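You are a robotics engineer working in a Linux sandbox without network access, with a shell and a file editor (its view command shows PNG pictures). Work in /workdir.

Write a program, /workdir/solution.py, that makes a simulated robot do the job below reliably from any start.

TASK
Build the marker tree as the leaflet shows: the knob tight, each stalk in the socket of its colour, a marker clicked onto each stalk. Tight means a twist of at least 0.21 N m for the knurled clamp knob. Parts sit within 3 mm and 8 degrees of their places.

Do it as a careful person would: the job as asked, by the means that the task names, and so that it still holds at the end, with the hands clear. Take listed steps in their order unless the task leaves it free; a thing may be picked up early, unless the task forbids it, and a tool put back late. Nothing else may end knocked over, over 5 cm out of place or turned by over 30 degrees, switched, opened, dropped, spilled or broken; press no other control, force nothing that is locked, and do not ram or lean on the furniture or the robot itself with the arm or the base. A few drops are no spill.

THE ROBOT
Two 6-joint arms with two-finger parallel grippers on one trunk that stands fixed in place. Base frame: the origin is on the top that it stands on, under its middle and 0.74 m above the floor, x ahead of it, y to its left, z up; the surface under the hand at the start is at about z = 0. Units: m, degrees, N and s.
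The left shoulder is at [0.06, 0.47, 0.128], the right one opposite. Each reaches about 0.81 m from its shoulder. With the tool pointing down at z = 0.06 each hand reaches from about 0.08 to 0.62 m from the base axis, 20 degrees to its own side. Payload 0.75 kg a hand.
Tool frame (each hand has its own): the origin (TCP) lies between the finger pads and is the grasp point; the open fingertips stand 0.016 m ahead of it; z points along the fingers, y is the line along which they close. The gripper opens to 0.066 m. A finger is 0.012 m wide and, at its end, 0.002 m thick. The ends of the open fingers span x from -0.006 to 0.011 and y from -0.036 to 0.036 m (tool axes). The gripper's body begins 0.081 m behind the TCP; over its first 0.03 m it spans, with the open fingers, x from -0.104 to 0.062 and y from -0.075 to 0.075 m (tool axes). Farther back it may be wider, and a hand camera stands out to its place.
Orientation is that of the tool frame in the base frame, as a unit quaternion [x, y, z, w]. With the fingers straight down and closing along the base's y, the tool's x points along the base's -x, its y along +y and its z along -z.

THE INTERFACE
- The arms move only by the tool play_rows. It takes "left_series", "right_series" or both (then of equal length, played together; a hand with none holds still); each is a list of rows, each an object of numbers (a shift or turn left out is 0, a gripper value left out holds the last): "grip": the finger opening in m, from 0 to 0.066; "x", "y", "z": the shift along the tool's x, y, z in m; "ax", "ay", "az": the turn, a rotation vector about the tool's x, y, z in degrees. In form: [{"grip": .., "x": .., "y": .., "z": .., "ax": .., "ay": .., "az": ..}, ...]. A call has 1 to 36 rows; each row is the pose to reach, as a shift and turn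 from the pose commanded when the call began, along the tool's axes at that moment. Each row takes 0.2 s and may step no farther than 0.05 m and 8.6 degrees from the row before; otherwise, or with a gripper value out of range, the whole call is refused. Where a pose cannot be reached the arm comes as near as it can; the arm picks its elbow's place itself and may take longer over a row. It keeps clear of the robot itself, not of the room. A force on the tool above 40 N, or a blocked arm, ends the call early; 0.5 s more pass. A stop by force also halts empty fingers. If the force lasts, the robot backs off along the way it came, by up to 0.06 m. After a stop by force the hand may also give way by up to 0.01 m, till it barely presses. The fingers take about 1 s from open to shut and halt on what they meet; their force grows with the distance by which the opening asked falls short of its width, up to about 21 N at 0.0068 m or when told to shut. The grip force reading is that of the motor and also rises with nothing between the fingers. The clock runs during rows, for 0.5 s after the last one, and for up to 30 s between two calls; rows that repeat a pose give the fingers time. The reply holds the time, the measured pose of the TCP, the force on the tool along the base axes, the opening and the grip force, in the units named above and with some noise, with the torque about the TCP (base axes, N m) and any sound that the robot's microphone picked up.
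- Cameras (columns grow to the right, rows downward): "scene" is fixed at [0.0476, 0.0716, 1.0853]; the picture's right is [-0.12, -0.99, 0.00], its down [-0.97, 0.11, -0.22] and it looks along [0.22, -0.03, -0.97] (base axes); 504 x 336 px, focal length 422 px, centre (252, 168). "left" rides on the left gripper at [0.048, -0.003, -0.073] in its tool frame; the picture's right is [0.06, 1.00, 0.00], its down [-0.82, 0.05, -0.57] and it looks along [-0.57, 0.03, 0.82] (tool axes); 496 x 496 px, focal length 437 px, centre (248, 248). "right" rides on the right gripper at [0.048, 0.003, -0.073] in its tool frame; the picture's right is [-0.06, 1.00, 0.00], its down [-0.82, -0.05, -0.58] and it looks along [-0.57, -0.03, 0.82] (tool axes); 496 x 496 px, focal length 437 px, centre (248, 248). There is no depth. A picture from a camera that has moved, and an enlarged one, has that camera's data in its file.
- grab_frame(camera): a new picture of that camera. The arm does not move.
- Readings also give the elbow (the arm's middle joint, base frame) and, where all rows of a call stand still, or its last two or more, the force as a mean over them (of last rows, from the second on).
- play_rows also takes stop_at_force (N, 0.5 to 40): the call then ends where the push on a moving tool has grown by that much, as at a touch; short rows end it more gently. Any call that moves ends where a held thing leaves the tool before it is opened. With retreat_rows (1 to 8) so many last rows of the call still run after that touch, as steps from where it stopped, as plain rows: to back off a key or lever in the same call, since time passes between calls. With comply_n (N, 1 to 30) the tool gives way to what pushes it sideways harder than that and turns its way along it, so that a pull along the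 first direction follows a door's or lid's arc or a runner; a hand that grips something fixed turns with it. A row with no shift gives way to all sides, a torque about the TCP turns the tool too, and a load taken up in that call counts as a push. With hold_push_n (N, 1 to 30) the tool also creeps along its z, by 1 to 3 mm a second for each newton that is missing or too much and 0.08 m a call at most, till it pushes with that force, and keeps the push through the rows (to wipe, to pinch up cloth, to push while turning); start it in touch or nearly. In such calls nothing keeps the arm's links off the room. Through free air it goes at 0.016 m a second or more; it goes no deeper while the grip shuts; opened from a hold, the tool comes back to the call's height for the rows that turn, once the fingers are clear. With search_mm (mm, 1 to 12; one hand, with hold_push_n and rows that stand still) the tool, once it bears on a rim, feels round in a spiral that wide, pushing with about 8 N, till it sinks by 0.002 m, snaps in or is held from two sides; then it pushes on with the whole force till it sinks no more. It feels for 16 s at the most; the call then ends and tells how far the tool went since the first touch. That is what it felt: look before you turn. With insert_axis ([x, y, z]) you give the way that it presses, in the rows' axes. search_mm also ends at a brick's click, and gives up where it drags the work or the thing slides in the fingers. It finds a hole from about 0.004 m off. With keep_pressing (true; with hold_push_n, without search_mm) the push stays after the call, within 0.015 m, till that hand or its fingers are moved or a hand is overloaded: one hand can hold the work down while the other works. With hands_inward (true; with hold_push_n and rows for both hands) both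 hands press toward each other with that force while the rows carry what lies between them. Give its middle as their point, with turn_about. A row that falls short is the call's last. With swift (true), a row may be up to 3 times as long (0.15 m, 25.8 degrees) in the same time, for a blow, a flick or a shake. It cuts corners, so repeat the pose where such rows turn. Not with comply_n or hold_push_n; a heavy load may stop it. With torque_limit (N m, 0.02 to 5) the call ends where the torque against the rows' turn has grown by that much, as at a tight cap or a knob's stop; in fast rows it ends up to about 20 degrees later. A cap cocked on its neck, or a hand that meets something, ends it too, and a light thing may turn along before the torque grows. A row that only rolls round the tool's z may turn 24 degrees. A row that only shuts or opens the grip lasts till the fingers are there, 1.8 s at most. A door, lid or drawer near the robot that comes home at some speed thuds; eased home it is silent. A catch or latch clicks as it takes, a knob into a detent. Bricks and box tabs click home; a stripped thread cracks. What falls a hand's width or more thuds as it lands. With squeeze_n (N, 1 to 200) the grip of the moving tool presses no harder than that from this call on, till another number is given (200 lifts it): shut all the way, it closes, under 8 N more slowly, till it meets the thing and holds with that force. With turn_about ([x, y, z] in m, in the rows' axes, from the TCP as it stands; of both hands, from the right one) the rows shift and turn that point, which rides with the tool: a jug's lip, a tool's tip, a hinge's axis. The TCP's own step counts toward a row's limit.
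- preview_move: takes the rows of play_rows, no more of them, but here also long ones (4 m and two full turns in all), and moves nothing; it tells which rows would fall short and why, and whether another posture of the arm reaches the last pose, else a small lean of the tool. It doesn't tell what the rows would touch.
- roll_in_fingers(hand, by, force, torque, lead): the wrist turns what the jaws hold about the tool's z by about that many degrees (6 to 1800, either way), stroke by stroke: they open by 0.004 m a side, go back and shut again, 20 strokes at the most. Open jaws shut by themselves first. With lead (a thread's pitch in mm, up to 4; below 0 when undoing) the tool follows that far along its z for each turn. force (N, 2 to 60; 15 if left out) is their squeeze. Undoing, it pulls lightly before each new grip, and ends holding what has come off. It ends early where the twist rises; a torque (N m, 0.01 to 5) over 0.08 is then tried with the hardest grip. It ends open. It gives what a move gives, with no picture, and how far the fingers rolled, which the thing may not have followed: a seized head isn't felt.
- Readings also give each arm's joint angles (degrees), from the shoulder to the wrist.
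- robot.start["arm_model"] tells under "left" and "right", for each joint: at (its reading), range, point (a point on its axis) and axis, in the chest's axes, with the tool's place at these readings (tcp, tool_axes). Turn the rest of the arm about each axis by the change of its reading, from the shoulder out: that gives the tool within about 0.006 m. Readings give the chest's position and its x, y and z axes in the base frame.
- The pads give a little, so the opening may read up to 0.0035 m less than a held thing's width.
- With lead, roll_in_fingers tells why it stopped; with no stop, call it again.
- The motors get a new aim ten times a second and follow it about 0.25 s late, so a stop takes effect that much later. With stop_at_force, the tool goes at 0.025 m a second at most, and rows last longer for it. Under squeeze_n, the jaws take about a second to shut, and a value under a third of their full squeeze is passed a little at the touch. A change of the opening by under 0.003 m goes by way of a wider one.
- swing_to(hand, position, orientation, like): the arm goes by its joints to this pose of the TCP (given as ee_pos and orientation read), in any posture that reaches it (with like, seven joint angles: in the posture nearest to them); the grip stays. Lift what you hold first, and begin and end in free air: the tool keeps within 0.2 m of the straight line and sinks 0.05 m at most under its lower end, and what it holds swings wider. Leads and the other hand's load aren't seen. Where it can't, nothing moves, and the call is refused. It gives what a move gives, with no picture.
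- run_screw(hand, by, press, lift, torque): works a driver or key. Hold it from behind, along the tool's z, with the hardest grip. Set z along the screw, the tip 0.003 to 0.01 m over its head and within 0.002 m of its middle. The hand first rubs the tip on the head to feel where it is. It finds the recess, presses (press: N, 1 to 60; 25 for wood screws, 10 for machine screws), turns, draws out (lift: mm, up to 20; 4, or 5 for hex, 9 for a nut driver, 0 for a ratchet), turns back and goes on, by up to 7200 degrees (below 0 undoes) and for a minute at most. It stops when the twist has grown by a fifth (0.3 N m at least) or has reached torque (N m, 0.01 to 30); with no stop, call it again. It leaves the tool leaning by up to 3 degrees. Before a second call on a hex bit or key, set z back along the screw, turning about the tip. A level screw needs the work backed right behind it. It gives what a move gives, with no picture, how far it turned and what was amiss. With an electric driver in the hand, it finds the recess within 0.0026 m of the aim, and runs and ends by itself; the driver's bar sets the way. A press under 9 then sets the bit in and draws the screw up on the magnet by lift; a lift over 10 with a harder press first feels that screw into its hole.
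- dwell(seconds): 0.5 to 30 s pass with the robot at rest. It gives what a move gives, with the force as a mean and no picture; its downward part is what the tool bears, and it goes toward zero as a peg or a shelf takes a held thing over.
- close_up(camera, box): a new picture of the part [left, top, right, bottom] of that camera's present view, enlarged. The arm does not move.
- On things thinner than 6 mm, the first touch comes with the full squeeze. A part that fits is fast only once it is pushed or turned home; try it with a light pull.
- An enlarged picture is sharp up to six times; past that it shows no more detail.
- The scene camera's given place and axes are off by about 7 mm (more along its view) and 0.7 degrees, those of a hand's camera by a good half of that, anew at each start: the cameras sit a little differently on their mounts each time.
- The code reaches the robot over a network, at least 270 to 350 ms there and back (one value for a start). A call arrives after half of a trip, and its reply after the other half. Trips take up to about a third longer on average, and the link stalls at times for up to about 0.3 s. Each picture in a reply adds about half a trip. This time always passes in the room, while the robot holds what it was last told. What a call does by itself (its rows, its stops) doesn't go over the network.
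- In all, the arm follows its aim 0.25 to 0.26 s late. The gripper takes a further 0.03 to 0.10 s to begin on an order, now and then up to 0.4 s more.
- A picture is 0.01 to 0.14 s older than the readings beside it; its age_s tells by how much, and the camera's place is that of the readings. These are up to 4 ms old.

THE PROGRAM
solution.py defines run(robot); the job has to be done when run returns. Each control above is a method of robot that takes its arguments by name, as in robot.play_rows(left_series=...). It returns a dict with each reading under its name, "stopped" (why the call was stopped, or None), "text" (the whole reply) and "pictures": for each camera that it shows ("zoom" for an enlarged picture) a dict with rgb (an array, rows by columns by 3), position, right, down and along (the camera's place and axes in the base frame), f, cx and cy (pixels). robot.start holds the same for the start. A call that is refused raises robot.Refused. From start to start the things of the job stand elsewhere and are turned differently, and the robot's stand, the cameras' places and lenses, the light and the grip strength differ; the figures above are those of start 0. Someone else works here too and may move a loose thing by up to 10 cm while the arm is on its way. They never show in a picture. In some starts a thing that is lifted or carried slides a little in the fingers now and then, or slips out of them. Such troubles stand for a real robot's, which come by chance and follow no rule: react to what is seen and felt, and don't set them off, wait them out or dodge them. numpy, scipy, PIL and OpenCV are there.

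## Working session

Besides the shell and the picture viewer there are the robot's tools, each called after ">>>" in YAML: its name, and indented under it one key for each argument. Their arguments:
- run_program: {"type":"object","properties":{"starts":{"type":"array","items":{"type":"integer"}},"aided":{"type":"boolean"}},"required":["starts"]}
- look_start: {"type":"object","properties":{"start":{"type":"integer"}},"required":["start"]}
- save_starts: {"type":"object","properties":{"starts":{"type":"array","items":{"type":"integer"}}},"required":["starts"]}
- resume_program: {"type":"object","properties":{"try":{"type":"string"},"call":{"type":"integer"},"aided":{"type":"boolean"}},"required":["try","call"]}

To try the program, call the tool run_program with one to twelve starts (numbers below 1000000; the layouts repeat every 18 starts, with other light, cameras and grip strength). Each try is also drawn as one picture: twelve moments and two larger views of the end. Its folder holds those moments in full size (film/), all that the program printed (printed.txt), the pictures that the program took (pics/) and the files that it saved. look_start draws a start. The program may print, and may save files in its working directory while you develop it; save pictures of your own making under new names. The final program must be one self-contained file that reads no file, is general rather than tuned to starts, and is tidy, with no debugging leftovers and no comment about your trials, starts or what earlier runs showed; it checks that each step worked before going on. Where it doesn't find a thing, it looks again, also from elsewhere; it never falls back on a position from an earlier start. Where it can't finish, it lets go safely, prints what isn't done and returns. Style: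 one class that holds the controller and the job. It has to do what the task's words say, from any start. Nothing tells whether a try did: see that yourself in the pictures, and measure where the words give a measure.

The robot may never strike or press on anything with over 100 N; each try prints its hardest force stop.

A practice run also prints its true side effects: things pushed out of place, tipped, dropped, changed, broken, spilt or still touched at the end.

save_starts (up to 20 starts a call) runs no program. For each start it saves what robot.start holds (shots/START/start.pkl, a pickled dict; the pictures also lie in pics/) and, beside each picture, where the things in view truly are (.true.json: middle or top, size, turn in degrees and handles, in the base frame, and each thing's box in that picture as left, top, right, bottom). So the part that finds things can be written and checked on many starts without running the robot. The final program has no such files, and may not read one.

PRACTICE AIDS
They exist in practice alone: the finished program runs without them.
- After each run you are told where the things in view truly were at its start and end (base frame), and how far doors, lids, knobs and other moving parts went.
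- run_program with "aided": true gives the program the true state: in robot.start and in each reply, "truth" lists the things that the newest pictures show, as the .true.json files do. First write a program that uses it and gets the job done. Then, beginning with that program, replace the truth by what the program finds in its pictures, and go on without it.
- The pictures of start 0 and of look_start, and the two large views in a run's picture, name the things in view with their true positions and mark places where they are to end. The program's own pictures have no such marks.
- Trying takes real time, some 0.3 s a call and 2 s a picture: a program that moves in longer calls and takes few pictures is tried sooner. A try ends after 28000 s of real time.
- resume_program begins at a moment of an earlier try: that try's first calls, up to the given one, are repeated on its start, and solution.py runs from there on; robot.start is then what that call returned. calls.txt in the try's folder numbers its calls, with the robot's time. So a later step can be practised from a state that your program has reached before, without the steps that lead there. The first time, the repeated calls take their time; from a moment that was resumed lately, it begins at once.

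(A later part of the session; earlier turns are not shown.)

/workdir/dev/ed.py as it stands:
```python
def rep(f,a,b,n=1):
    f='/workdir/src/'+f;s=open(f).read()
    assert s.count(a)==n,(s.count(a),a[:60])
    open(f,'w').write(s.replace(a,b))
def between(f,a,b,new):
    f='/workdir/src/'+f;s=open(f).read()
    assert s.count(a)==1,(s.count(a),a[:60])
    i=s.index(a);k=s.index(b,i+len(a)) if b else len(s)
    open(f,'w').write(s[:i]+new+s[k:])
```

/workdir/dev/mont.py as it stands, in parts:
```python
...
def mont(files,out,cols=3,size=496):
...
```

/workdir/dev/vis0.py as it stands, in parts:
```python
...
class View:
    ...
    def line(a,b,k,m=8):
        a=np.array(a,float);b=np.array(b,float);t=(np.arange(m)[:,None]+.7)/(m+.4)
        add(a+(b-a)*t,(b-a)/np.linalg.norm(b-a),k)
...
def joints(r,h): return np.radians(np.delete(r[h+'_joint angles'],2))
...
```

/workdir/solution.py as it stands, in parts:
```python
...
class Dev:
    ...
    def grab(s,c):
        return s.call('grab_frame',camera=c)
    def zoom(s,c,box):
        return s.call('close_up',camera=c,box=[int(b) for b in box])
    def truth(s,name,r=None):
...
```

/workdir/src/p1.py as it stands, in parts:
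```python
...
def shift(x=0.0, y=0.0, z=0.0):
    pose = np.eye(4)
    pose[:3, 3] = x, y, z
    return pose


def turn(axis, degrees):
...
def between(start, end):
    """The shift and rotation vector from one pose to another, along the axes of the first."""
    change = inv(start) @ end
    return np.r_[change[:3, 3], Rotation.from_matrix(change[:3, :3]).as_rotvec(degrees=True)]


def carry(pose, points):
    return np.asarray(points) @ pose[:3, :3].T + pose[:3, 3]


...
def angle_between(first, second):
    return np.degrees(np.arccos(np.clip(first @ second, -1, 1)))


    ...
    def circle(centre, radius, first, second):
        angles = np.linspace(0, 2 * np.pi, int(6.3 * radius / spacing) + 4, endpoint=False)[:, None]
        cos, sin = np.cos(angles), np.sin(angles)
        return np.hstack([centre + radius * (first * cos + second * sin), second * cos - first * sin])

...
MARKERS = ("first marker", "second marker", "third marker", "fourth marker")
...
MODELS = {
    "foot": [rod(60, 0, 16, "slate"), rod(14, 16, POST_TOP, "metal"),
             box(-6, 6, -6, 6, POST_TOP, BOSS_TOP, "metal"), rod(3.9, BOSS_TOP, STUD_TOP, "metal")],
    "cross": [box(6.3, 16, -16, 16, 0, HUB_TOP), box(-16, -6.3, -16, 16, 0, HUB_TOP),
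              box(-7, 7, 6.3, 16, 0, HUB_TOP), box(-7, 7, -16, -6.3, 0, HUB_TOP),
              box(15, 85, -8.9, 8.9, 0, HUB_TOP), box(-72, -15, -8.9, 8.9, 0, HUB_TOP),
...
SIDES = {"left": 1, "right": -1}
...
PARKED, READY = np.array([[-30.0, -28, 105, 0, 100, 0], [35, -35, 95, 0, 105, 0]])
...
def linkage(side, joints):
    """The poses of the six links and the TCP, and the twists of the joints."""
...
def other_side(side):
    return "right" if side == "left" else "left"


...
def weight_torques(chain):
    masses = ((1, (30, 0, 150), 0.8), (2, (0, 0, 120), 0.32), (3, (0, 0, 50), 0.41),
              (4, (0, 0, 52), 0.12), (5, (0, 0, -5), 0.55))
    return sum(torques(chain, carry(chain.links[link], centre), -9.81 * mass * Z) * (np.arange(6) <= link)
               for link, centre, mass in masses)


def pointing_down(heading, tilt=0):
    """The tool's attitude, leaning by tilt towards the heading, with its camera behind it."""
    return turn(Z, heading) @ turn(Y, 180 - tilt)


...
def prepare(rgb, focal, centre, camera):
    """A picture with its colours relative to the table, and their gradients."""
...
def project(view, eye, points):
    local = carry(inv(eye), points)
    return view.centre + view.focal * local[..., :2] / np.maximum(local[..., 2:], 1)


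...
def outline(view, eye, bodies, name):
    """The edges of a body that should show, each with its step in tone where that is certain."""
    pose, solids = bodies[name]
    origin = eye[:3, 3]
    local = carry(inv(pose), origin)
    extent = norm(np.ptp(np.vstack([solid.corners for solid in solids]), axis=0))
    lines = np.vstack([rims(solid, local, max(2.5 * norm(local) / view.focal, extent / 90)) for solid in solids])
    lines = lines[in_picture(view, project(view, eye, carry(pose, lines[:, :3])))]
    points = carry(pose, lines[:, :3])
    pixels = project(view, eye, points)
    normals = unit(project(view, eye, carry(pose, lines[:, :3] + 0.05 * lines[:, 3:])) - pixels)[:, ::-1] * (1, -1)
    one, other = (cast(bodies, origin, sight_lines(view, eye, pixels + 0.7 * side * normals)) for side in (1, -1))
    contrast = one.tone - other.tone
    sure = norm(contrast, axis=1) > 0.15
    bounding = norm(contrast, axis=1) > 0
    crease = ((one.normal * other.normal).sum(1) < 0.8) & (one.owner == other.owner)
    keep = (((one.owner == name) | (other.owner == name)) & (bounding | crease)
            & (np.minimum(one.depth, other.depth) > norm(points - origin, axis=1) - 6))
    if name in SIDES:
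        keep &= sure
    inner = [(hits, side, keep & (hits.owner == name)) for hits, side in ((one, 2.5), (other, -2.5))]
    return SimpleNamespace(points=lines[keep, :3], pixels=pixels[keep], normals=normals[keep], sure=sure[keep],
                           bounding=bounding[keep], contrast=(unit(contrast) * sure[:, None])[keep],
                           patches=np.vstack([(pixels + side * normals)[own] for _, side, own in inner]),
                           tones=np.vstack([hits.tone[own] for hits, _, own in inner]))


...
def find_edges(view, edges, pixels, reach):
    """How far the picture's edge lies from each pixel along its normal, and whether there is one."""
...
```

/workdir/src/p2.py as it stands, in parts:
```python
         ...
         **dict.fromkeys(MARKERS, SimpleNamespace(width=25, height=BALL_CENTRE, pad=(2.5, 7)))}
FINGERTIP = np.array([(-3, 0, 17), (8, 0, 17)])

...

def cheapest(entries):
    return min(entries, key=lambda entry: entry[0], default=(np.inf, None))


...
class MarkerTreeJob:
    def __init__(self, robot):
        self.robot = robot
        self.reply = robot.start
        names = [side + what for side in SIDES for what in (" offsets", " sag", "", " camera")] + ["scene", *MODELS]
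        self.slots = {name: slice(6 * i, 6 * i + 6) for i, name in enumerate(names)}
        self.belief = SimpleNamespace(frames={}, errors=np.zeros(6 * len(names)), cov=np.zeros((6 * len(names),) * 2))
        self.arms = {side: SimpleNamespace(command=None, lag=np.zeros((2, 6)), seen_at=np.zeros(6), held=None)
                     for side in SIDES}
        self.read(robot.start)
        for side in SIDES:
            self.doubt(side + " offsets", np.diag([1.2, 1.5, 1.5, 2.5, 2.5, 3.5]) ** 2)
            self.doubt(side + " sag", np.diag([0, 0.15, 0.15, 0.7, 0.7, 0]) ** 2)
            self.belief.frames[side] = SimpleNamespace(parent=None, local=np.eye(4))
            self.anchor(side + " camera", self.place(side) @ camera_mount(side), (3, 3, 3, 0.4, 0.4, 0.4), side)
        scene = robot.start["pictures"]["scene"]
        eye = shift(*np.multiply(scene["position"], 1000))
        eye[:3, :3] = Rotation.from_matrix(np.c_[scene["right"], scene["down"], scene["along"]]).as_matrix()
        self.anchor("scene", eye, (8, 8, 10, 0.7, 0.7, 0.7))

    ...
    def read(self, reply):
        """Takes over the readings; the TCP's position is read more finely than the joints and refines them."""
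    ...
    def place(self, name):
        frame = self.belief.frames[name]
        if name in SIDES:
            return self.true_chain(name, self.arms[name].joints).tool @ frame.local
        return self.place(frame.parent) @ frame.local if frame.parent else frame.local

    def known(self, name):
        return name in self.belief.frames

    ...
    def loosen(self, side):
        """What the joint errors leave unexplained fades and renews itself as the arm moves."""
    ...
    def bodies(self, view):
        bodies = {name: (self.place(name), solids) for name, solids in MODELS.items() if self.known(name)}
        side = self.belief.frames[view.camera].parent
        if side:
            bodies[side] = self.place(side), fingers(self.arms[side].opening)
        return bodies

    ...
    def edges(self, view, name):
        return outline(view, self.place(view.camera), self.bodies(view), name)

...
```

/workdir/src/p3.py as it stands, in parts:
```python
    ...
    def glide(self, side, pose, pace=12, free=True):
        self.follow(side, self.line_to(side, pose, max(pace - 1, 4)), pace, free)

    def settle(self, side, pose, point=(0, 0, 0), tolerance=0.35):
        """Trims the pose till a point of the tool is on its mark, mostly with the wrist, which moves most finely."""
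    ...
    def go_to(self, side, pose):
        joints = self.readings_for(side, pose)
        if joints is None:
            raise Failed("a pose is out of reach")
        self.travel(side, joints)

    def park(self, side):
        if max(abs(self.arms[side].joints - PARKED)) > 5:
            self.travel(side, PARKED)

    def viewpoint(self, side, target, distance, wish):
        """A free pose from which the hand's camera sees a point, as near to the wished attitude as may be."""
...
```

```bash
cd /workdir/src; cat > p4.py <<'E'
    # -------------------------------------------------------------------------------------- looking

    def picture(self, camera):
        picture = self.ask("grab_frame", camera=camera)["pictures"][camera]
        if camera in SIDES:
            self.loosen(camera)
        return prepare(picture["rgb"], picture["f"], (picture["cx"], picture["cy"]), camera_frame(camera))

    def enlarged(self, camera, point, size):
        """An enlarged picture of so many pixels round a point."""
        whole = self.robot.start["pictures"][camera]
        lens = SimpleNamespace(focal=whole["f"], centre=np.array([whole["cx"], whole["cy"]]))
        middle = project(lens, self.place(camera_frame(camera)), point)
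        corner = np.clip(middle - size / 2, 0, np.array(whole["rgb"].shape[1::-1]) - size).astype(int).tolist()
        picture = self.ask("close_up", camera=camera, box=corner + [edge + size for edge in corner])["pictures"]["zoom"]
        return prepare(picture["rgb"], picture["f"], (picture["cx"], picture["cy"]), camera_frame(camera))

    def overview(self):
        """The scene camera's whole view, three times enlarged, pieced together from nine tiles."""
        plain = self.ask("grab_frame", camera="scene")["pictures"]["scene"]
        height, width = plain["rgb"].shape[:2]
        whole = cv2.resize(plain["rgb"], None, fx=3, fy=3).astype(np.float32)
        for row, column in itertools.product(range(3), repeat=2):
            area = [column * width // 3, row * height // 3, (column + 1) * width // 3, (row + 1) * height // 3]
            tile = self.ask("close_up", camera="scene", box=area)["pictures"]["zoom"]["rgb"]
            part = whole[3 * area[1]:3 * area[3], 3 * area[0]:3 * area[2]]
            part[:] = cv2.resize(tile, part.shape[1::-1]) * (part.mean((0, 1)) / tile.mean((0, 1)))
        return prepare(whole, 3 * plain["f"], (3 * plain["cx"], 3 * plain["cy"]), "scene")

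    def look(self, side, names):
        """Takes a picture with a hand's camera and fits these bodies; returns it with what was borne out."""
        view = self.picture(side)
        view.seen = {name: self.see(view, name) for name in names if self.known(name)}
        return view

    def look_at(self, side, target, distance, wish, names):
        pose = self.viewpoint(side, target, distance, wish)
        if pose is None:
            return None
        self.park(other_side(side))
        self.go_to(side, pose)
        return self.look(side, names)

    def find_missing(self, view, names):
        for name in names:
            if not self.known(name) and not self.find(view, name) and name in MARKERS:
                break

    def facing(self, side, target, swerve=0):
        return pointing_down(np.degrees(np.arctan2(target[1] - 470 * SIDES[side], target[0] - 60)) + swerve)

    def survey(self):
        """Finds the things, and learns the errors of each arm and camera from several looks at them."""
        for side in SIDES:
            arm = self.arms[side]
            self.follow(side, [np.r_[arm.joints[0], arm.joints[1] - 20, arm.joints[2:]], PARKED])
        self.find_missing(self.overview(), SEARCH_ORDER)
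        for side in ("right", "left"):
            foot = self.place("foot")[:3, 3] + 30 * Z
            own = np.array([260, 270 * SIDES[side], 0])
            for target, distance, swerve in ((foot, 330, 0), (foot, 250, 65), (foot, 250, -65), (own, 330, 0)):
                view = self.look_at(side, target, distance, self.facing(side, target, swerve), (side, *SEARCH_ORDER[1:]))
                if view:
                    self.find_missing(view, SEARCH_ORDER)

E
cat > p9.py <<'E'

def run(robot):
    MarkerTreeJob(robot).run()
E
cat > /tmp/e.py <<'E'
from ed import *
rep('p2.py','''def cheapest(''','''def camera_frame(camera):
    return camera + " camera" if camera in SIDES else camera


def cheapest(''')
rep('p2.py','''FINGERTIP =''','''SEARCH_ORDER = ("leaflet", "foot", "cross", "rack", "knob", "washer", *MARKERS)
FINGERTIP =''')
rep('p1.py','extent / 90','extent / 130')
E
PYTHONPATH=/workdir/dev python3 /tmp/e.py; cd ../dev; cat > tail.py <<'E'

# ---- development wrapper
import pickle, time, os, sys, traceback, threadpool_stub_ok
E
cat > tail.py <<'E'

# ---- development wrapper
import pickle, time, os, sys, traceback
np.set_printoptions(precision=1,suppress=True,linewidth=200)
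class Dev(MarkerTreeJob):
    def __init__(s,robot):
        s.out=open('dev.txt','w');s.log=[('start',{},robot.start)];s.n=0;s.npic=0;s.moves=[];s.view=None;s.t0=time.time()
        super().__init__(robot)
    def say(s,*a): print('[%d t%.0f r%.0f]'%(s.n,s.reply['t'],time.time()-s.t0),*a,file=s.out,flush=True)
    def flush(s):
        if s.view is not None:
            v=s.view;s.view=None;k=2 if v.size[0]<600 else 1
            im=cv2.resize(np.clip(v.rgb,0,255).astype(np.uint8),None,fx=k,fy=k,interpolation=cv2.INTER_CUBIC).copy()
            for name in s.bodies(v):
                if name=='leaflet' and k==2: continue
                e=s.edges(v,name)
                if not len(e.pixels): continue
                m,f=find_edges(v,e,e.pixels,2.5)
                for a,ok,b in zip(e.pixels,f&(abs(m)<1.2),e.bounding):
                    cv2.circle(im,(int((a[0]*k-.5)*16),int((a[1]*k-.5)*16)),18,(0,255,0) if ok else (255,0,255) if b else (0,160,255),-1,cv2.LINE_AA,4)
            cv2.imwrite('o%03d.jpg'%v.n,im[...,::-1],[1,85])
    def ask(s,control,**kw):
        s.flush();r=super().ask(control,**kw);s.n+=1;s.log.append((control,kw,r))
        x=[l for l in r['text'].split('\n') if not l.startswith(('left_','right_','chest','t:','left joints','right joints'))]
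        if control not in('grab_frame','close_up') and (any(x) or r.get('stopped')): s.say(control,r.get('stopped') or '',' | '.join(x)[:400])
        return r
    def keep(s,v): v.n=s.n;s.view=v;return v
    def picture(s,c):
        v=s.keep(super().picture(c))
        if c in SIDES: v.state=s.state();pickle.dump(v.state,open('s%03d.pkl'%s.n,'wb'))
        return v
    def enlarged(s,*a): return s.keep(super().enlarged(*a))
    def overview(s): return s.keep(super().overview())
    def state(s): return copy.deepcopy({k:v for k,v in vars(s).items() if k not in('robot','out','log','n','npic','moves','view','t0','reply')})
    def mark(s,tag): s.say('MARK',tag);pickle.dump(s.state(),open('m_%s.pkl'%tag.replace(' ','_'),'wb'))
    def load(s,f): vars(s).update(pickle.load(open(f,'rb')));s.read(s.robot.start)
    def support(s,v,n): s.sup=super().support(v,n);return s.sup
    def fit(s,*a): s.chi=super().fit(*a);return s.chi
    def see(s,v,n,*a,**k):
        rel=lambda:(inv(s.place(v.camera))@s.place(n))
        s.sup=s.chi=-1;a0=rel();r=super().see(v,n,*a,**k)
        if r is not None: s.say('  see',v.camera[0],n,r,'sup %.2f chi %.0f'%(s.sup,s.chi),between(a0,rel()),s.place(n)[:3,3])
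        return r
    def find(s,v,n):
        r=super().find(v,n);s.say('  find',v.camera[0],n,r,*((s.place(n)[:3,3],'tilt %.0f'%angle_between(s.place(n)[:3,2],Z),'sup %.2f'%s.support(v,n)) if r else ()));return r
    def follow(s,side,w,pace=40,free=True):
        a=s.arms[side];q0=a.joints;lag=a.lag.copy();super().follow(side,w,pace,free)
        s.moves.append((side,q0,w[-2] if len(w)>1 else q0,w[-1],a.joints,lag,free,pace))
        s.say('move',side[0],len(w),'q',w[-1],'err',np.array2string(a.joints-w[-1],precision=2),linkage(side,a.joints).tool[:3,3]-linkage(side,w[-1]).tool[:3,3])
    def report(s):
        for side in SIDES: s.say(side,'offsets',s.belief.errors[s.slots[side+' offsets']],'sag',np.array2string(s.belief.errors[s.slots[side+' sag']],precision=2),'cam',s.belief.errors[s.slots[side+' camera']],'lag',np.array2string(s.arms[side].lag.ravel(),precision=2))
        s.say(*[f'{n}:{s.place(n)[:3,3]}' for n in MODELS if s.known(n)])
def run(robot):
    d=Dev(robot)
    try: job(d)
    except Exception: print(traceback.format_exc()[-1500:]);d.say(traceback.format_exc())
    finally:
        d.flush();d.report();pickle.dump(d.log,open('log.pkl','wb'));pickle.dump(d.moves,open('moves.pkl','wb'))
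E
cat > build.sh <<'E'
#!/bin/bash
cd /workdir; if [ -z "$1" ]; then cat src/p?.py > solution.py; else cat src/p[1-8].py dev/tail.py dev/$1.py > solution.py; fi; python3 -m py_compile solution.py
E
chmod +x build.sh; cat > j1.py <<'E'
def job(d):
    d.survey();d.mark('surveyed')
    side='left';top=carry(d.place('foot'),(0,0,55))
    for sw,tilt in ((0,0),(40,-20)):
        d.look_at(side,top,150,d.facing(side,top,sw)@turn(Y,-tilt),['foot']);v=d.enlarged(side,top,124)
    rng=np.random.default_rng(1)
    for side,P in (('left',(250,250,200)),('left',(330,20,200)),('right',(150,-250,220)),('right',(330,-20,220))):
        d.park(other_side(side))
        T=shift(*P)@d.facing(side,P)@turn(Y,-rng.choice([0,25]));d.go_to(side,T)
        for k in range(7):
            G=shift(*rng.normal(size=3)*[12,4,1.5][k%3])@T if k%3==0 else shift(*rng.normal(size=3)*[12,4,1.5][k%3])@G
            d.glide(side,G);n=d.n;e=d.place(side)[:3,3]-G[:3,3];d.settle(side,G);d.say('SETTLE',e,d.n-n,d.place(side)[:3,3]-G[:3,3])
E
./build.sh j1
```

```text
(no output)
```

>>> run_program:
  starts: [13,16]
  aided: true

```text
start 13: the program ran to its end; ended at 384 s after 181 calls; force stops 0; side effects: none; picture: runs/008_start13/film.png
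truly, at the start (base frame, m): marker foot middle [0.199, 0.024, 0.038], turned 9.0 degrees; marker cross middle [0.248, 0.407, 0.011], turned -105.0 degrees; thick washer middle [0.329, 0.25, 0.005], turned 51.0 degrees; marker stalk middle [0.185, -0.224, 0.04], turned -91.0 degrees; marker stalk middle [0.185, -0.12, 0.07], turned -91.0 degrees; marker stalk middle [0.184, -0.276, 0.06], turned -91.0 degrees; marker stalk middle [0.185, -0.172, 0.05], turned -91.0 degrees; knurled clamp knob middle [0.309, 0.027, 0.008], turned 166.0 degrees; reflecting marker middle [0.302, -0.159, 0.016], turned -165.0 degrees; reflecting marker middle [0.4, -0.174, 0.016], turned 39.0 degrees; reflecting marker middle [0.22, -0.377, 0.016], turned -174.0 degrees; reflecting marker middle [0.353, -0.173, 0.016], turned -92.0 degrees; marker rack middle [0.152, -0.198, 0.01], turned -91.0 degrees; pencil middle [0.595, 0.525, 0.004], turned -78.0 degrees; tape measure middle [0.575, -0.425, 0.033], turned -70.0 degrees
truly, at the end (base frame, m): marker foot middle [0.199, 0.024, 0.038], turned 9.0 degrees; marker cross middle [0.248, 0.407, 0.011], turned -105.0 degrees; thick washer middle [0.329, 0.25, 0.005], turned 51.0 degrees; marker stalk middle [0.185, -0.224, 0.04], turned -91.0 degrees; marker stalk middle [0.185, -0.12, 0.07], turned -91.0 degrees; marker stalk middle [0.184, -0.276, 0.06], turned -91.0 degrees; marker stalk middle [0.185, -0.172, 0.05], turned -91.0 degrees; knurled clamp knob middle [0.309, 0.027, 0.008], turned 166.0 degrees; reflecting marker middle [0.302, -0.159, 0.016], turned -165.0 degrees; reflecting marker middle [0.4, -0.174, 0.016], turned 39.0 degrees; reflecting marker middle [0.22, -0.377, 0.016], turned -174.0 degrees; reflecting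 marker middle [0.353, -0.173, 0.016], turned -92.0 degrees; leaflet middle [0.541, 0.022, 0.133], turned -92.0 degrees; marker rack middle [0.152, -0.198, 0.01], turned -91.0 degrees

start 16: the program ran to its end; ended at 399 s after 183 calls; force stops 0; side effects: none; picture: runs/008_start16/film.png
truly, at the start (base frame, m): marker foot middle [0.304, 0.08, 0.038], turned 75.0 degrees; marker cross middle [0.203, 0.304, 0.011], turned 93.0 degrees; thick washer middle [0.387, -0.138, 0.005], turned -32.0 degrees; marker stalk middle [0.212, -0.196, 0.04], turned -90.0 degrees; marker stalk middle [0.212, -0.092, 0.07], turned -90.0 degrees; marker stalk middle [0.212, -0.248, 0.06], turned -90.0 degrees; marker stalk middle [0.212, -0.144, 0.05], turned -90.0 degrees; knurled clamp knob middle [0.289, -0.063, 0.008], turned 55.0 degrees; reflecting marker middle [0.142, 0.04, 0.016], turned 179.0 degrees; reflecting marker middle [0.375, -0.189, 0.016], turned 33.0 degrees; reflecting marker middle [0.072, 0.067, 0.016], turned 55.0 degrees; reflecting marker middle [0.143, -0.145, 0.022], turned -48.0 degrees; leaflet middle [0.53, 0.183, 0.133], turned -87.0 degrees; marker rack middle [0.18, -0.17, 0.01], turned -90.0 degrees
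truly, at the end (base frame, m): marker foot middle [0.304, 0.08, 0.038], turned 75.0 degrees; marker cross middle [0.203, 0.304, 0.011], turned 93.0 degrees; marker stalk middle [0.212, -0.196, 0.04], turned -90.0 degrees; marker stalk middle [0.212, -0.092, 0.07], turned -90.0 degrees; marker stalk middle [0.212, -0.248, 0.06], turned -90.0 degrees; marker stalk middle [0.212, -0.144, 0.05], turned -90.0 degrees; knurled clamp knob middle [0.289, -0.063, 0.008], turned 55.0 degrees; reflecting marker middle [0.142, 0.04, 0.016], turned 179.0 degrees; reflecting marker middle [0.072, 0.067, 0.016], turned 55.0 degrees; reflecting marker middle [0.143, -0.145, 0.022], turned -48.0 degrees; marker rack middle [0.18, -0.17, 0.01], turned -90.0 degrees; leaflet middle [0.53, 0.183, 0.133], turned -87.0 degrees; pencil middle [0.595, 0.525, 0.004], turned -78.0 degrees
```

```bash
cd /workdir/runs; ls 008_start13 | head -50 | tr '\n' ' '; cat 008_start13/printed.txt | tail; grep -v "^\[[0-9]* t[0-9]* r[0-9]*\] move" 008_start13/dev.txt | cut -c1-150 | grep -v "marker True" | head -75;  tail -3 008_start13/dev.txt; tail -3 008_start16/dev.txt
```

```text
calls.txt dev.txt film film.png log.pkl m_surveyed.pkl moves.pkl o014.jpg o016.jpg o018.jpg o020.jpg o022.jpg o025.jpg o027.jpg o029.jpg o031.jpg o033.jpg o034.jpg o036.jpg o037.jpg pics printed.txt s016.pkl s018.pkl s020.pkl s022.pkl s025.pkl s027.pkl s029.pkl s031.pkl s033.pkl s036.pkl solution.py [14 t9 r27]   find s leaflet True [446.8  26.6   5.6] tilt 61 sup 0.97
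[14 t9 r28]   find s foot True [197.6  23.7  -0. ] tilt 0 sup 0.93
[14 t9 r30]   find s cross True [242.8 415.9  -0. ] tilt 0 sup 0.89
[14 t9 r30]   find s rack True [ 149.  -197.7    0. ] tilt 0 sup 0.99
[14 t9 r32]   find s knob True [306.4  27.4  -0. ] tilt 0 sup 1.00
[14 t9 r33]   find s washer True [325.4 251.6   0. ] tilt 0 sup 0.93
[16 t46 r57]   see r right True sup 0.67 chi 6 [-4.7 -2.1 -1.1  0.2 -0.8 -0. ] [175.9 -66.9 256.3]
[16 t46 r57]   see r foot True sup 0.84 chi 4 [-8.3 12.8 -4.6  2.   2.5 -1.2] [201.7  19.7   0. ]
[16 t46 r57]   see r cross True sup 0.78 chi 3 [-3.3 25.4  0.7 -0.   0.1 -3.7] [246.8 412.7   0. ]
[16 t46 r57]   see r rack True sup 0.84 chi 11 [ 1.2  0.4  0.3  0.  -0.1  0. ] [ 151.2 -203.    -0.1]
[16 t46 r58]   see r knob True sup 0.78 chi 3 [ 0.2 -0.2 -0.8  0.1  0.1  0.1] [307.5  20.   -0.3]
[16 t46 r58]   see r washer True sup 0.72 chi 7 [ 0.5  0.  -1.1 -0.1  0.2 -0. ] [333.6 245.5  -0.4]
[18 t51 r62]   see r right False sup 0.60 chi 1 [-0.  0.  0. -0.  0.  0.] [246.7 -17.9 183.2]
[18 t51 r63]   see r foot True sup 0.71 chi 3 [ 0.   1.2  1.1  0.1 -0.5 -0.3] [201.5  19.5   0.5]
[18 t51 r63]   see r rack True sup 0.96 chi 6 [-0.3  0.1 -1.3 -0.1  0.2  0.1] [ 153.6 -203.8   -0.2]
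[18 t51 r63]   see r knob True sup 1.00 chi 11 [-0.2  0.7  1.  -0.1 -0.3 -0.3] [306.7  22.8  -0. ]
[20 t58 r69]   see r right True sup 0.66 chi 0 [-0.  -0.  -0.   0.  -0.1 -0. ] [139.3  25.5 183. ]
[20 t58 r69]   see r foot True sup 0.89 chi 7 [-1.   3.2  0.4  0.7  0.2  0.5] [196.1  19.3   0.5]
[20 t58 r69]   see r rack True sup 1.00 chi 1 [ 0.1  0.2  0.1 -0.1 -0.   0.1] [ 150.3 -203.5   -0.2]
[20 t58 r69]   see r knob True sup 1.00 chi 2 [-0.  -0.  -0.6 -0.   0.2  0. ] [307.9  22.8  -0.1]
[22 t63 r73]   see r right False sup 0.57 chi 0 [0. 0. 0. 0. 0. 0.] [ 183.8 -325.3  223.9]
[22 t63 r73]   see r rack True sup 0.94 chi 2 [ 0.3 -2.8 -2.1  0.1  0.   0.1] [ 149.4 -201.4   -0.2]
[22 t63 r74]   see r first marker False sup 0.56 chi 1 [ 0. -0.  0.  0. -0.  0.] [ 217.3 -381.6   -0. ]
[22 t63 r74]   see r second marker False sup 0.59 chi 2 [ 0.  0.  0.  0.  0. -0.] [ 398.7 -178.6   -0. ]
[25 t74 r81]   see l left True sup 0.97 chi 6 [ 4.3 -0.1  1.7 -0.2 -0.5  0.2] [173.7 110.5 256.8]
[25 t74 r81]   see l foot True sup 0.87 chi 1 [ -6.8 -10.9  -0.7  -1.5   0.9   0.9] [196.8  21.5   0.5]
[25 t74 r81]   see l rack True sup 0.96 chi 1 [-0.3 -0.9 -0.4 -0.   0.2 -0.2] [ 150.  -201.2   -0.2]
[25 t74 r81]   see l knob True sup 0.96 chi 0 [ 0.1  0.  -0.1  0.   0.   0. ] [308.6  23.7  -0.2]
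[27 t83 r90]   see l left True sup 0.98 chi 0 [-0.  -0.   0.1  0.  -0.1  0. ] [138.2  15.5 183.4]
[27 t83 r90]   see l foot True sup 0.88 chi 5 [ 1.3 -1.6 -0.4 -0.5  0.1  0.2] [196.3  21.4   0.5]
[27 t83 r90]   see l rack True sup 1.00 chi 2 [ 0.2  0.2  0.8 -0.  -0.2  0.1] [ 149.6 -201.2   -0.4]
[27 t83 r90]   see l knob True sup 1.00 chi 2 [ 0.  -0.2 -0.5 -0.   0.2 -0.1] [307.8  24.2  -0.3]
[29 t90 r96]   see l left True sup 0.95 chi 0 [-0. -0.  0. -0. -0. -0.] [241.9  65.  183.2]
[29 t90 r96]   see l foot True sup 0.78 chi 5 [ 0.2  2.4 -0.5  0.3 -0.2  0.1] [195.5  21.6   0.6]
[29 t90 r96]   see l rack True sup 0.85 chi 10 [ 0.1  0.3 -1.8  0.3  0.4  0.1] [ 149.3 -201.5   -0.4]
[29 t90 r96]   see l knob True sup 0.98 chi 5 [-0.1 -0.3  0.2  0.  -0.1  0.1] [308.8  23.3  -0.3]
[31 t96 r101]   see l left True sup 1.00 chi 0 [-0. -0.  0. -0. -0. -0.] [185.7 325.3 222.6]
[31 t96 r102]   see l cross True sup 0.85 chi 3 [ 1.3  0.1  1.6  0.1 -0.1  0. ] [244.7 413.2   0.5]
[31 t96 r102]   see l knob True sup 0.97 chi 4 [-0.8 -0.6  2.6 -0.3 -0.1 -0.1] [308.2  23.8  -0.3]
[31 t96 r102]   see l washer True sup 0.78 chi 2 [-0.  -0.2  0.3  0.  -0.1 -0. ] [328.  248.2  -0.5]
[31 t96 r102] MARK surveyed
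[33 t101 r106]   see l foot True sup 0.88 chi 1 [0.4 0.5 0.1 0.  0.1 0.2] [196.8  21.4   0.6]
[36 t106 r112]   see l foot True sup 0.94 chi 4 [-0.1  1.5 -0.1  0.1  0.1  0.1] [196.7  21.7   0.6]
[42 t118 r121] SETTLE [-1.2  1.2  0.2] 3 [-0.1 -0.1  0.5]
[47 t127 r127] SETTLE [-0.3 -0.4 -0.6] 4 [-0.   0.  -0.4]
[54 t140 r136] SETTLE [ 0.7 -0.1  0.4] 6 [ 0.7 -0.6 -0.5]
[57 t146 r140] SETTLE [ 1.2 -0.7  1.4] 2 [-0.2  0.1 -0.2]
[64 t158 r148] SETTLE [-1.2  0.5 -1.1] 6 [-1.1  0.5  0.4]
[66 t162 r150] SETTLE [ 0.2 -0.3  0.6] 1 [-0.2  0.   0.5]
[67 t164 r152] SETTLE [ 0.  -0.3 -0.2] 0 [ 0.  -0.3 -0.2]
[75 t180 r163] SETTLE [ 1.  -1.   0.6] 6 [0.1 0.  0.2]
[79 t188 r168] SETTLE [-1.2  0.3 -0.1] 3 [-0.1  0.1 -0. ]
[86 t199 r178] SETTLE [-0.5 -1.   0.1] 6 [-1.5 -0.4  0. ]
[89 t206 r184] SETTLE [ 0.4  0.8 -0.7] 2 [-0.2 -0.3  0. ]
[96 t219 r193] SETTLE [ 0.9 -0.   0.1] 6 [-0.3  0.6 -0.4]
[103 t232 r203] SETTLE [ 0.1  0.9 -0. ] 6 [-0.1 -0.1  1.2]
[105 t236 r205] SETTLE [1.3 0.4 1.1] 1 [ 0.1 -0.1 -0.3]
[114 t259 r221] SETTLE [-0.3 -0.7  0. ] 6 [ 0.5  0.6 -0.5]
[121 t272 r229] SETTLE [-0.2  0.3 -0.7] 6 [0.2 0.  0.1]
[122 t274 r231] SETTLE [ 0.3 -0.1  0.6] 0 [ 0.3 -0.1  0.6]
[129 t286 r238] SETTLE [-1.3 -1.1 -0.1] 6 [-0.2 -0.3 -0.3]
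[132 t292 r242] SETTLE [ 0.5 -1.4 -0.4] 2 [ 0.  -0.2  0.3]
[136 t299 r247] SETTLE [-0.2  0.4  0.2] 3 [ 0.2  0.2 -0. ]
[138 t303 r250] SETTLE [-0.5 -1.  -1. ] 1 [ 0.1  0.2 -0.1]
[146 t319 r260] SETTLE [-1.   1.5  1. ] 6 [0.1 0.8 0.7]
[150 t327 r265] SETTLE [-0.2 -0.6 -0.8] 3 [-0.3  0.1 -0.4]
[157 t339 r275] SETTLE [ 1.7 -1.1 -0.5] 6 [0.  0.3 0.7]
[161 t347 r282] SETTLE [-1.6 -0.1  0.5] 3 [-0.2 -0.1 -0.7]
[168 t360 r295] SETTLE [ 0.3 -0.4  0.6] 6 [ 0.1 -0.8  0.6]
[174 t371 r305] SETTLE [-1.1 -0.9 -1.4] 5 [ 0.1 -0.1  0. ]
[181 t384 r317] SETTLE [-1.6 -0.4 -1.6] 6 [ 0.2 -0.1 -0.4]
[181 t384 r317] left offsets [-0.   0.7 -1.1 -1.   2.1 -0.3] sag [ 0.   -0.03 -0.02 -0.03  0.32  0.  ] cam [-0.3  5.1  1.2  0.4  0.1 -0.3] lag [ 0.01 
[181 t384 r317] right offsets [ 0.8  0.1 -1.9 -3.1  3.5 -5.1] sag [ 0.    0.07 -0.05  0.27  0.15  0.  ] cam [ 2.3 -4.5 -1.5  0.1 -0.3  0.1] lag [ 0.05
[181 t384 r317] foot:[196.7  21.7   0.6] cross:[243.8 414.5   0.3] washer:[328.  249.   -0.5] knob:[308.2  24.4  -0.2] rack:[ 150.3 -201.1   -0.5] lea
[181 t384 r317] left offsets [-0.   0.7 -1.1 -1.   2.1 -0.3] sag [ 0.   -0.03 -0.02 -0.03  0.32  0.  ] cam [-0.3  5.1  1.2  0.4  0.1 -0.3] lag [ 0.01 -0.02  0.07  0.03  0.05 -0.19 -0.07 -0.09 -0.35 -0.01 -0.03 -0.27]
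[181 t384 r317] right offsets [ 0.8  0.1 -1.9 -3.1  3.5 -5.1] sag [ 0.    0.07 -0.05  0.27  0.15  0.  ] cam [ 2.3 -4.5 -1.5  0.1 -0.3  0.1] lag [ 0.05 -0.18  0.28  0.07 -0.02 -0.03 -0.18 -0.22 -0.35 -0.11 -0.01 -0.13]
[181 t384 r317] foot:[196.7  21.7   0.6] cross:[243.8 414.5   0.3] washer:[328.  249.   -0.5] knob:[308.2  24.4  -0.2] rack:[ 150.3 -201.1   -0.5] leaflet:[442.9  23.5   9.5] red:[ 183.  -227.4    5.5] yellow:[ 183.5 -175.4    5.6] blue:[ 182.6 -279.4    5.4] green:[ 183.9 -123.4    5.6] first marker:[ 218.3 -380.9   -0. ] second marker:[ 399.4 -177.6   -0.1] third marker:[ 352.1 -176.3    0.1] fourth marker:[ 301.1 -162.1    0.3]
[183 t398 r351] left offsets [-2.2 -2.   0.9  4.4  0.5  1.4] sag [0.   0.15 0.   0.35 0.05 0.  ] cam [ 0.9  3.6  2.   0.8 -0.1  0. ] lag [ 0.02 -0.21  0.24 -0.11  0.13 -0.07 -0.19 -0.16 -0.15 -0.11 -0.12 -0.27]
[183 t398 r351] right offsets [-0.9 -1.5  0.2  2.8 -0.4  1.5] sag [ 0.    0.08  0.01  0.04 -0.25  0.  ] cam [-0.2 -1.3  2.3  0.3 -0.4 -0.1] lag [ 0.03 -0.23  0.27 -0.16 -0.16  0.05 -0.1  -0.28 -0.24 -0.18 -0.2  -0.07]
[183 t398 r351] foot:[305.   83.    1.1] cross:[206.4 301.5  -0.3] washer:[ 389.4 -135.9   -0.2] knob:[291.  -62.1  -0.4] rack:[ 181.2 -169.6   -0.3] leaflet:[438.4 182.    6.7] red:[ 214.2 -195.5    5.7] yellow:[ 214.1 -143.5    5.8] blue:[ 214.3 -247.5    5.7] green:[214.  -91.5   5.8] first marker:[ 144.7 -144.9    0. ] second marker:[141.6  41.   -0.3] third marker:[ 377.7 -188.     0.3] fourth marker:[447.4 213.1   6.7]
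```

```bash
cd /workdir; cat > dev/m.py <<'E'
import sys,glob
sys.path.insert(0,'/workdir/dev')
from mont import mont
d=glob.glob(f'/workdir/runs/{sys.argv[1]}*')[0];fs=[]
for x in sys.argv[2].split(','):
    fs+=[f'{d}/o{int(x):03d}.jpg'] if x.isdigit() else sorted(glob.glob(f'{d}/pics/{int(x[1:]):03d}_*.png'))[:1] if x[0]=='p' else glob.glob(f'{d}/film/*')[:0]+[sorted(glob.glob(f'{d}/film/*.png'))[int(x[1:])]]
mont(fs,'/workdir/v/m.png',int(sys.argv[3]) if len(sys.argv)>3 else 2,int(sys.argv[4]) if len(sys.argv)>4 else 740)
E
python3 dev/m.py 008_start13 18,22,34,37 2 700; grep -A9 "^\[47 " runs/008_start13/dev.txt | cut -c1-170 | tail -8; grep -A9 "^\[79 " runs/008_start13/dev.txt | cut -c1-170 | tail -8
```

```text
[49 t131 r129] move l 1 q [ 46.  -11.9 112.3   1.2  78.1  -3.1] err [-0.01 -0.02  0.03 -0.14  0.26  0.1 ] [-0.3  1.1 -0.1]
[50 t132 r131] move l 1 q [ 46.  -12.  112.3   1.2  78.   -3. ] err [ 0.01  0.   -0.04  0.05  0.17  0.  ] [-0.5  0.2  0.2]
[51 t134 r132] move l 1 q [ 46.  -11.9 112.3   1.2  78.1  -3. ] err [-0.    0.05  0.04 -0.14  0.2   0.  ] [-0.3  1.  -0.5]
[52 t136 r133] move l 1 q [ 46.  -11.9 112.3   1.2  78.1  -3. ] err [-0.02 -0.22 -0.    0.04 -0.32  0.  ] [ 0.6 -0.7  1.2]
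[53 t138 r134] move l 1 q [ 46.  -11.9 112.3   1.2  78.1  -3. ] err [ 0.02  0.36 -0.09  0.02  0.09  0.  ] [ 0.2 -0.4 -1.4]
[54 t140 r136] move l 1 q [ 46.  -11.9 112.2   1.2  78.1  -3. ] err [-0.03  0.13  0.01 -0.02 -0.21  0.  ] [ 0.8 -0.4 -0.7]
[54 t140 r136] SETTLE [ 0.7 -0.1  0.4] 6 [ 0.7 -0.6 -0.5]
[55 t142 r137] move l 2 q [ 48.1 -13.9 112.7   1.1  79.8  -0.9] err [-0.17 -0.09 -0.19  0.12 -0.19 -0.19] [ 1.2 -0.7  1.5]
[81 t191 r170] move l 1 q [57.3 15.3 85.   2.  53.3 -2. ] err [ 0.   -0.01 -0.    0.    0.02  0.  ] [-0.1  0.   0.1]
[82 t193 r172] move l 1 q [57.3 15.3 85.   2.  53.3 -2. ] err [0.   0.   0.   0.   0.02 0.  ] [-0.  0. -0.]
[83 t194 r173] move l 1 q [57.3 15.3 85.   2.  53.3 -2. ] err [ 0.   -0.03  0.02 -0.    0.    0.  ] [-0.1  0.1  0.1]
[84 t196 r175] move l 1 q [57.3 15.3 85.   2.  53.3 -2. ] err [ 0.01 -0.    0.01  0.    0.01  0.  ] [-0.1 -0.  -0. ]
[85 t198 r177] move l 1 q [57.3 15.3 85.   2.  53.4 -2. ] err [-0.   -0.01 -0.    0.    0.    0.1 ] [ 0.  -0.   0.1]
[86 t199 r178] move l 1 q [57.2 15.2 85.   2.  53.4 -1.9] err [ 0.1  -0.01  0.    0.19  0.1  -0.1 ] [-1.4 -0.5 -0.1]
[86 t199 r178] SETTLE [-0.5 -1.   0.1] 6 [-1.5 -0.4  0. ]
[87 t202 r181] move l 6 q [60.7 14.9 74.9  0.3 63.7  2. ] err [ 0.02  0.08 -0.06 -0.31  0.25  0.39] [ 0.4  0.8 -0.7]
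```

View /workdir/v/m.png

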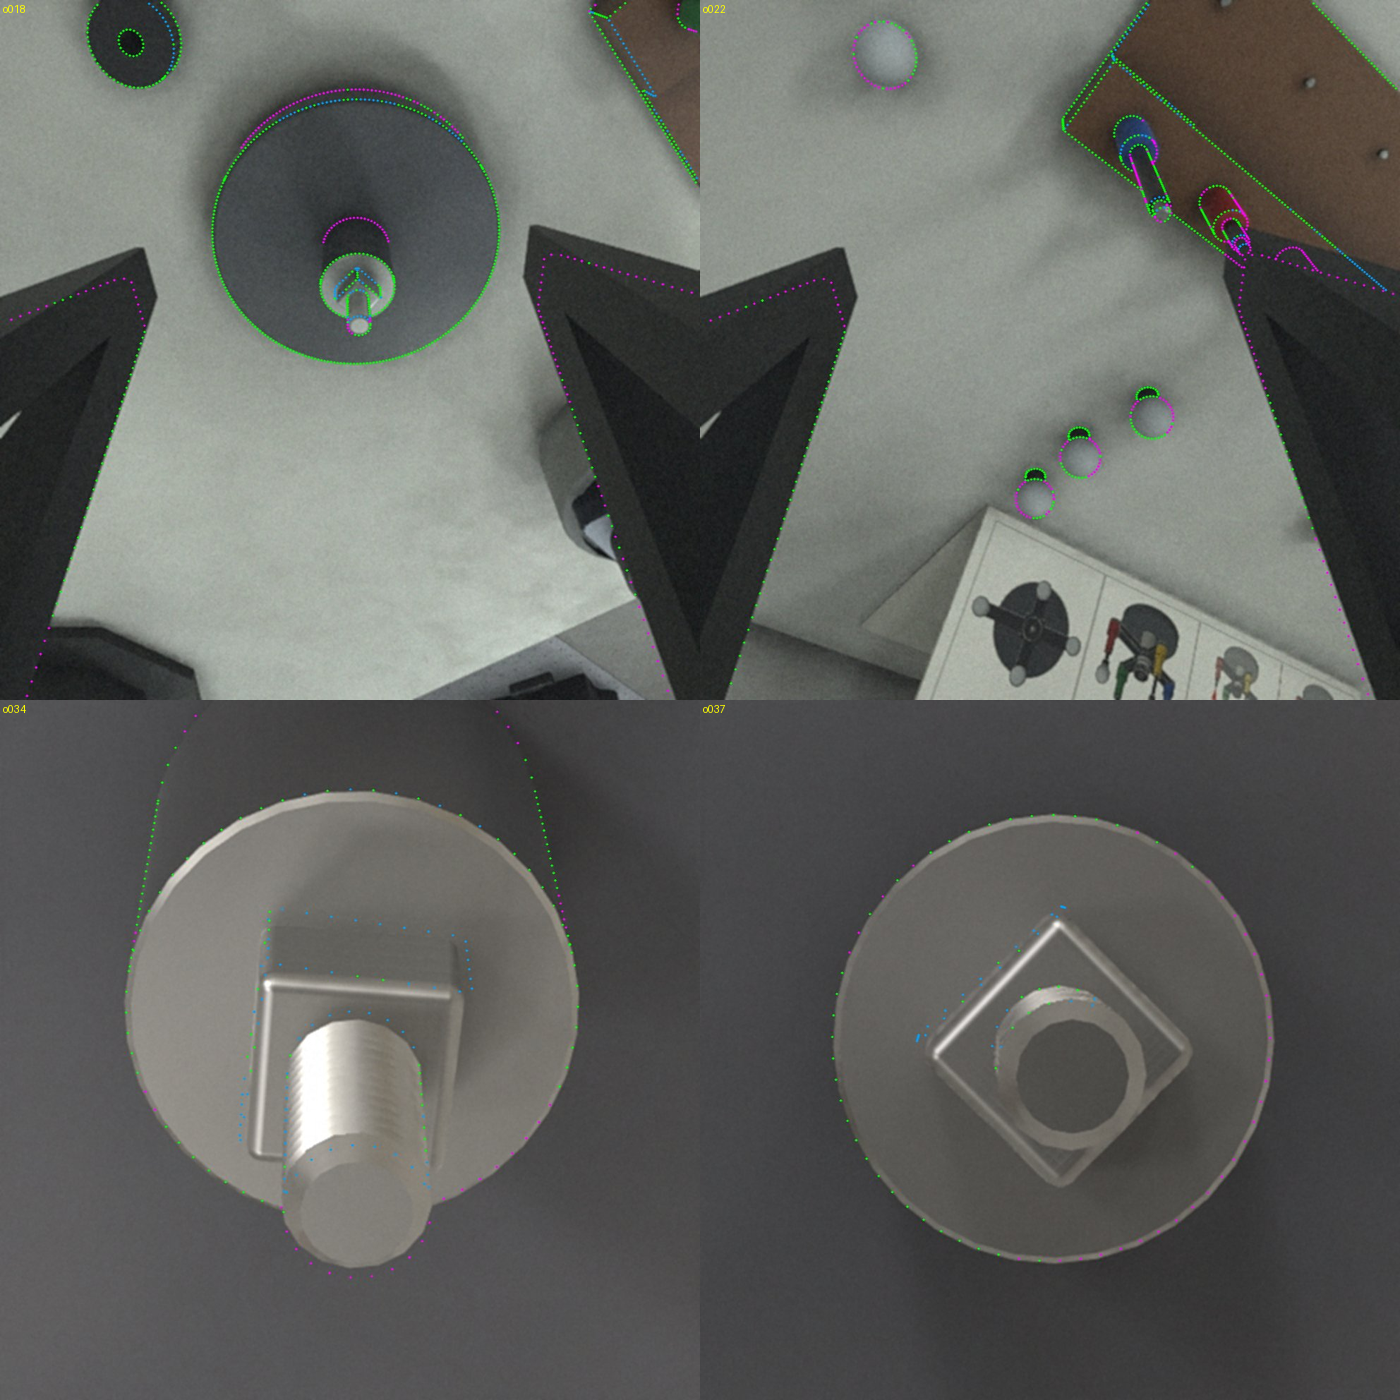

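```bash
cd /workdir/dev; cat > t8.py <<'E'
exec(open('/workdir/dev/t0.py').read())
from vis0 import plot
np.set_printoptions(precision=3)
im=np.full((4*230,6*250,3),255,np.uint8);row=0
for d in sorted(glob.glob('../runs/008_*')):
    M=pickle.load(open(d+'/moves.pkl','rb'))
    for side in SIDES:
        m=[x for x in M if x[0]==side];out=[]
        for k in range(6):
            A=[];b=[];T=[]
            for _,q0,qp,g,q,lag,free,pace in m:
                tr=g-qp;h=np.sign(tr)*(abs(tr)>.02);load=weight_torques(linkage(side,g))
                aim=g-(lag[0]+SAG+SAG_PER_NM*load)+h*(lag[1]+FRICTION+FRICTION_PER_NM*abs(load))
                if h[k]:
                    A.append([1,-h[k],load[k]]);b.append(q[k]-aim[k]);T.append((g-q0)[k])
            A=np.array(A);b=np.array(b);T=np.array(T);big=abs(T)>.5
            x=np.linalg.lstsq(np.vstack([A[big],[[0,0,.3]]]),np.r_[b[big],.3*SAG_PER_NM[k]],rcond=None)[0];r=b-A@x
            out.append('c%.2f h%.2f k%.2f s%.2f'%(*x,r[big].std()))
            cv2.line(im,(250*k,230*row+115),(250*k+245,230*row+115),(180,)*3);cv2.line(im,(250*k+125,230*row),(250*k+125,230*row+225),(180,)*3)
            for t,e in zip(T,r): cv2.circle(im,(int(250*k+125+np.sign(t)*np.log1p(abs(t)/.1)*17),int(230*row+115-e*200)),2,(200,0,0),-1)
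        print(d[-2:],side[0],' | '.join(out));row+=1
cv2.imwrite('../v/m.png',im)
E
python3 t8.py
```

```text
13 l c0.01 h0.23 k0.00 s0.18 | c0.04 h0.54 k0.16 s0.23 | c0.29 h0.34 k0.04 s0.23 | c0.09 h0.01 k2.94 s0.14 | c0.15 h0.11 k0.48 s0.20 | c-0.13 h0.30 k0.00 s0.22
13 r c0.08 h0.30 k0.00 s0.19 | c0.12 h0.46 k0.16 s0.19 | c-0.41 h0.54 k0.22 s0.26 | c0.04 h0.03 k2.95 s0.13 | c0.19 h0.27 k0.63 s0.15 | c0.02 h0.37 k-0.00 s0.21
16 l c0.05 h0.21 k0.00 s0.09 | c-0.20 h0.58 k0.22 s0.19 | c1.27 h0.49 k-0.24 s0.17 | c-0.07 h0.01 k3.07 s0.18 | c0.13 h0.13 k1.02 s0.11 | c0.03 h0.22 k0.00 s0.19
16 r c0.04 h0.30 k0.00 s0.11 | c0.12 h0.51 k0.15 s0.25 | c0.25 h0.56 k0.10 s0.14 | c-0.05 h0.05 k2.77 s0.07 | c0.08 h0.11 k0.49 s0.13 | c0.00 h0.43 k0.00 s0.23
```

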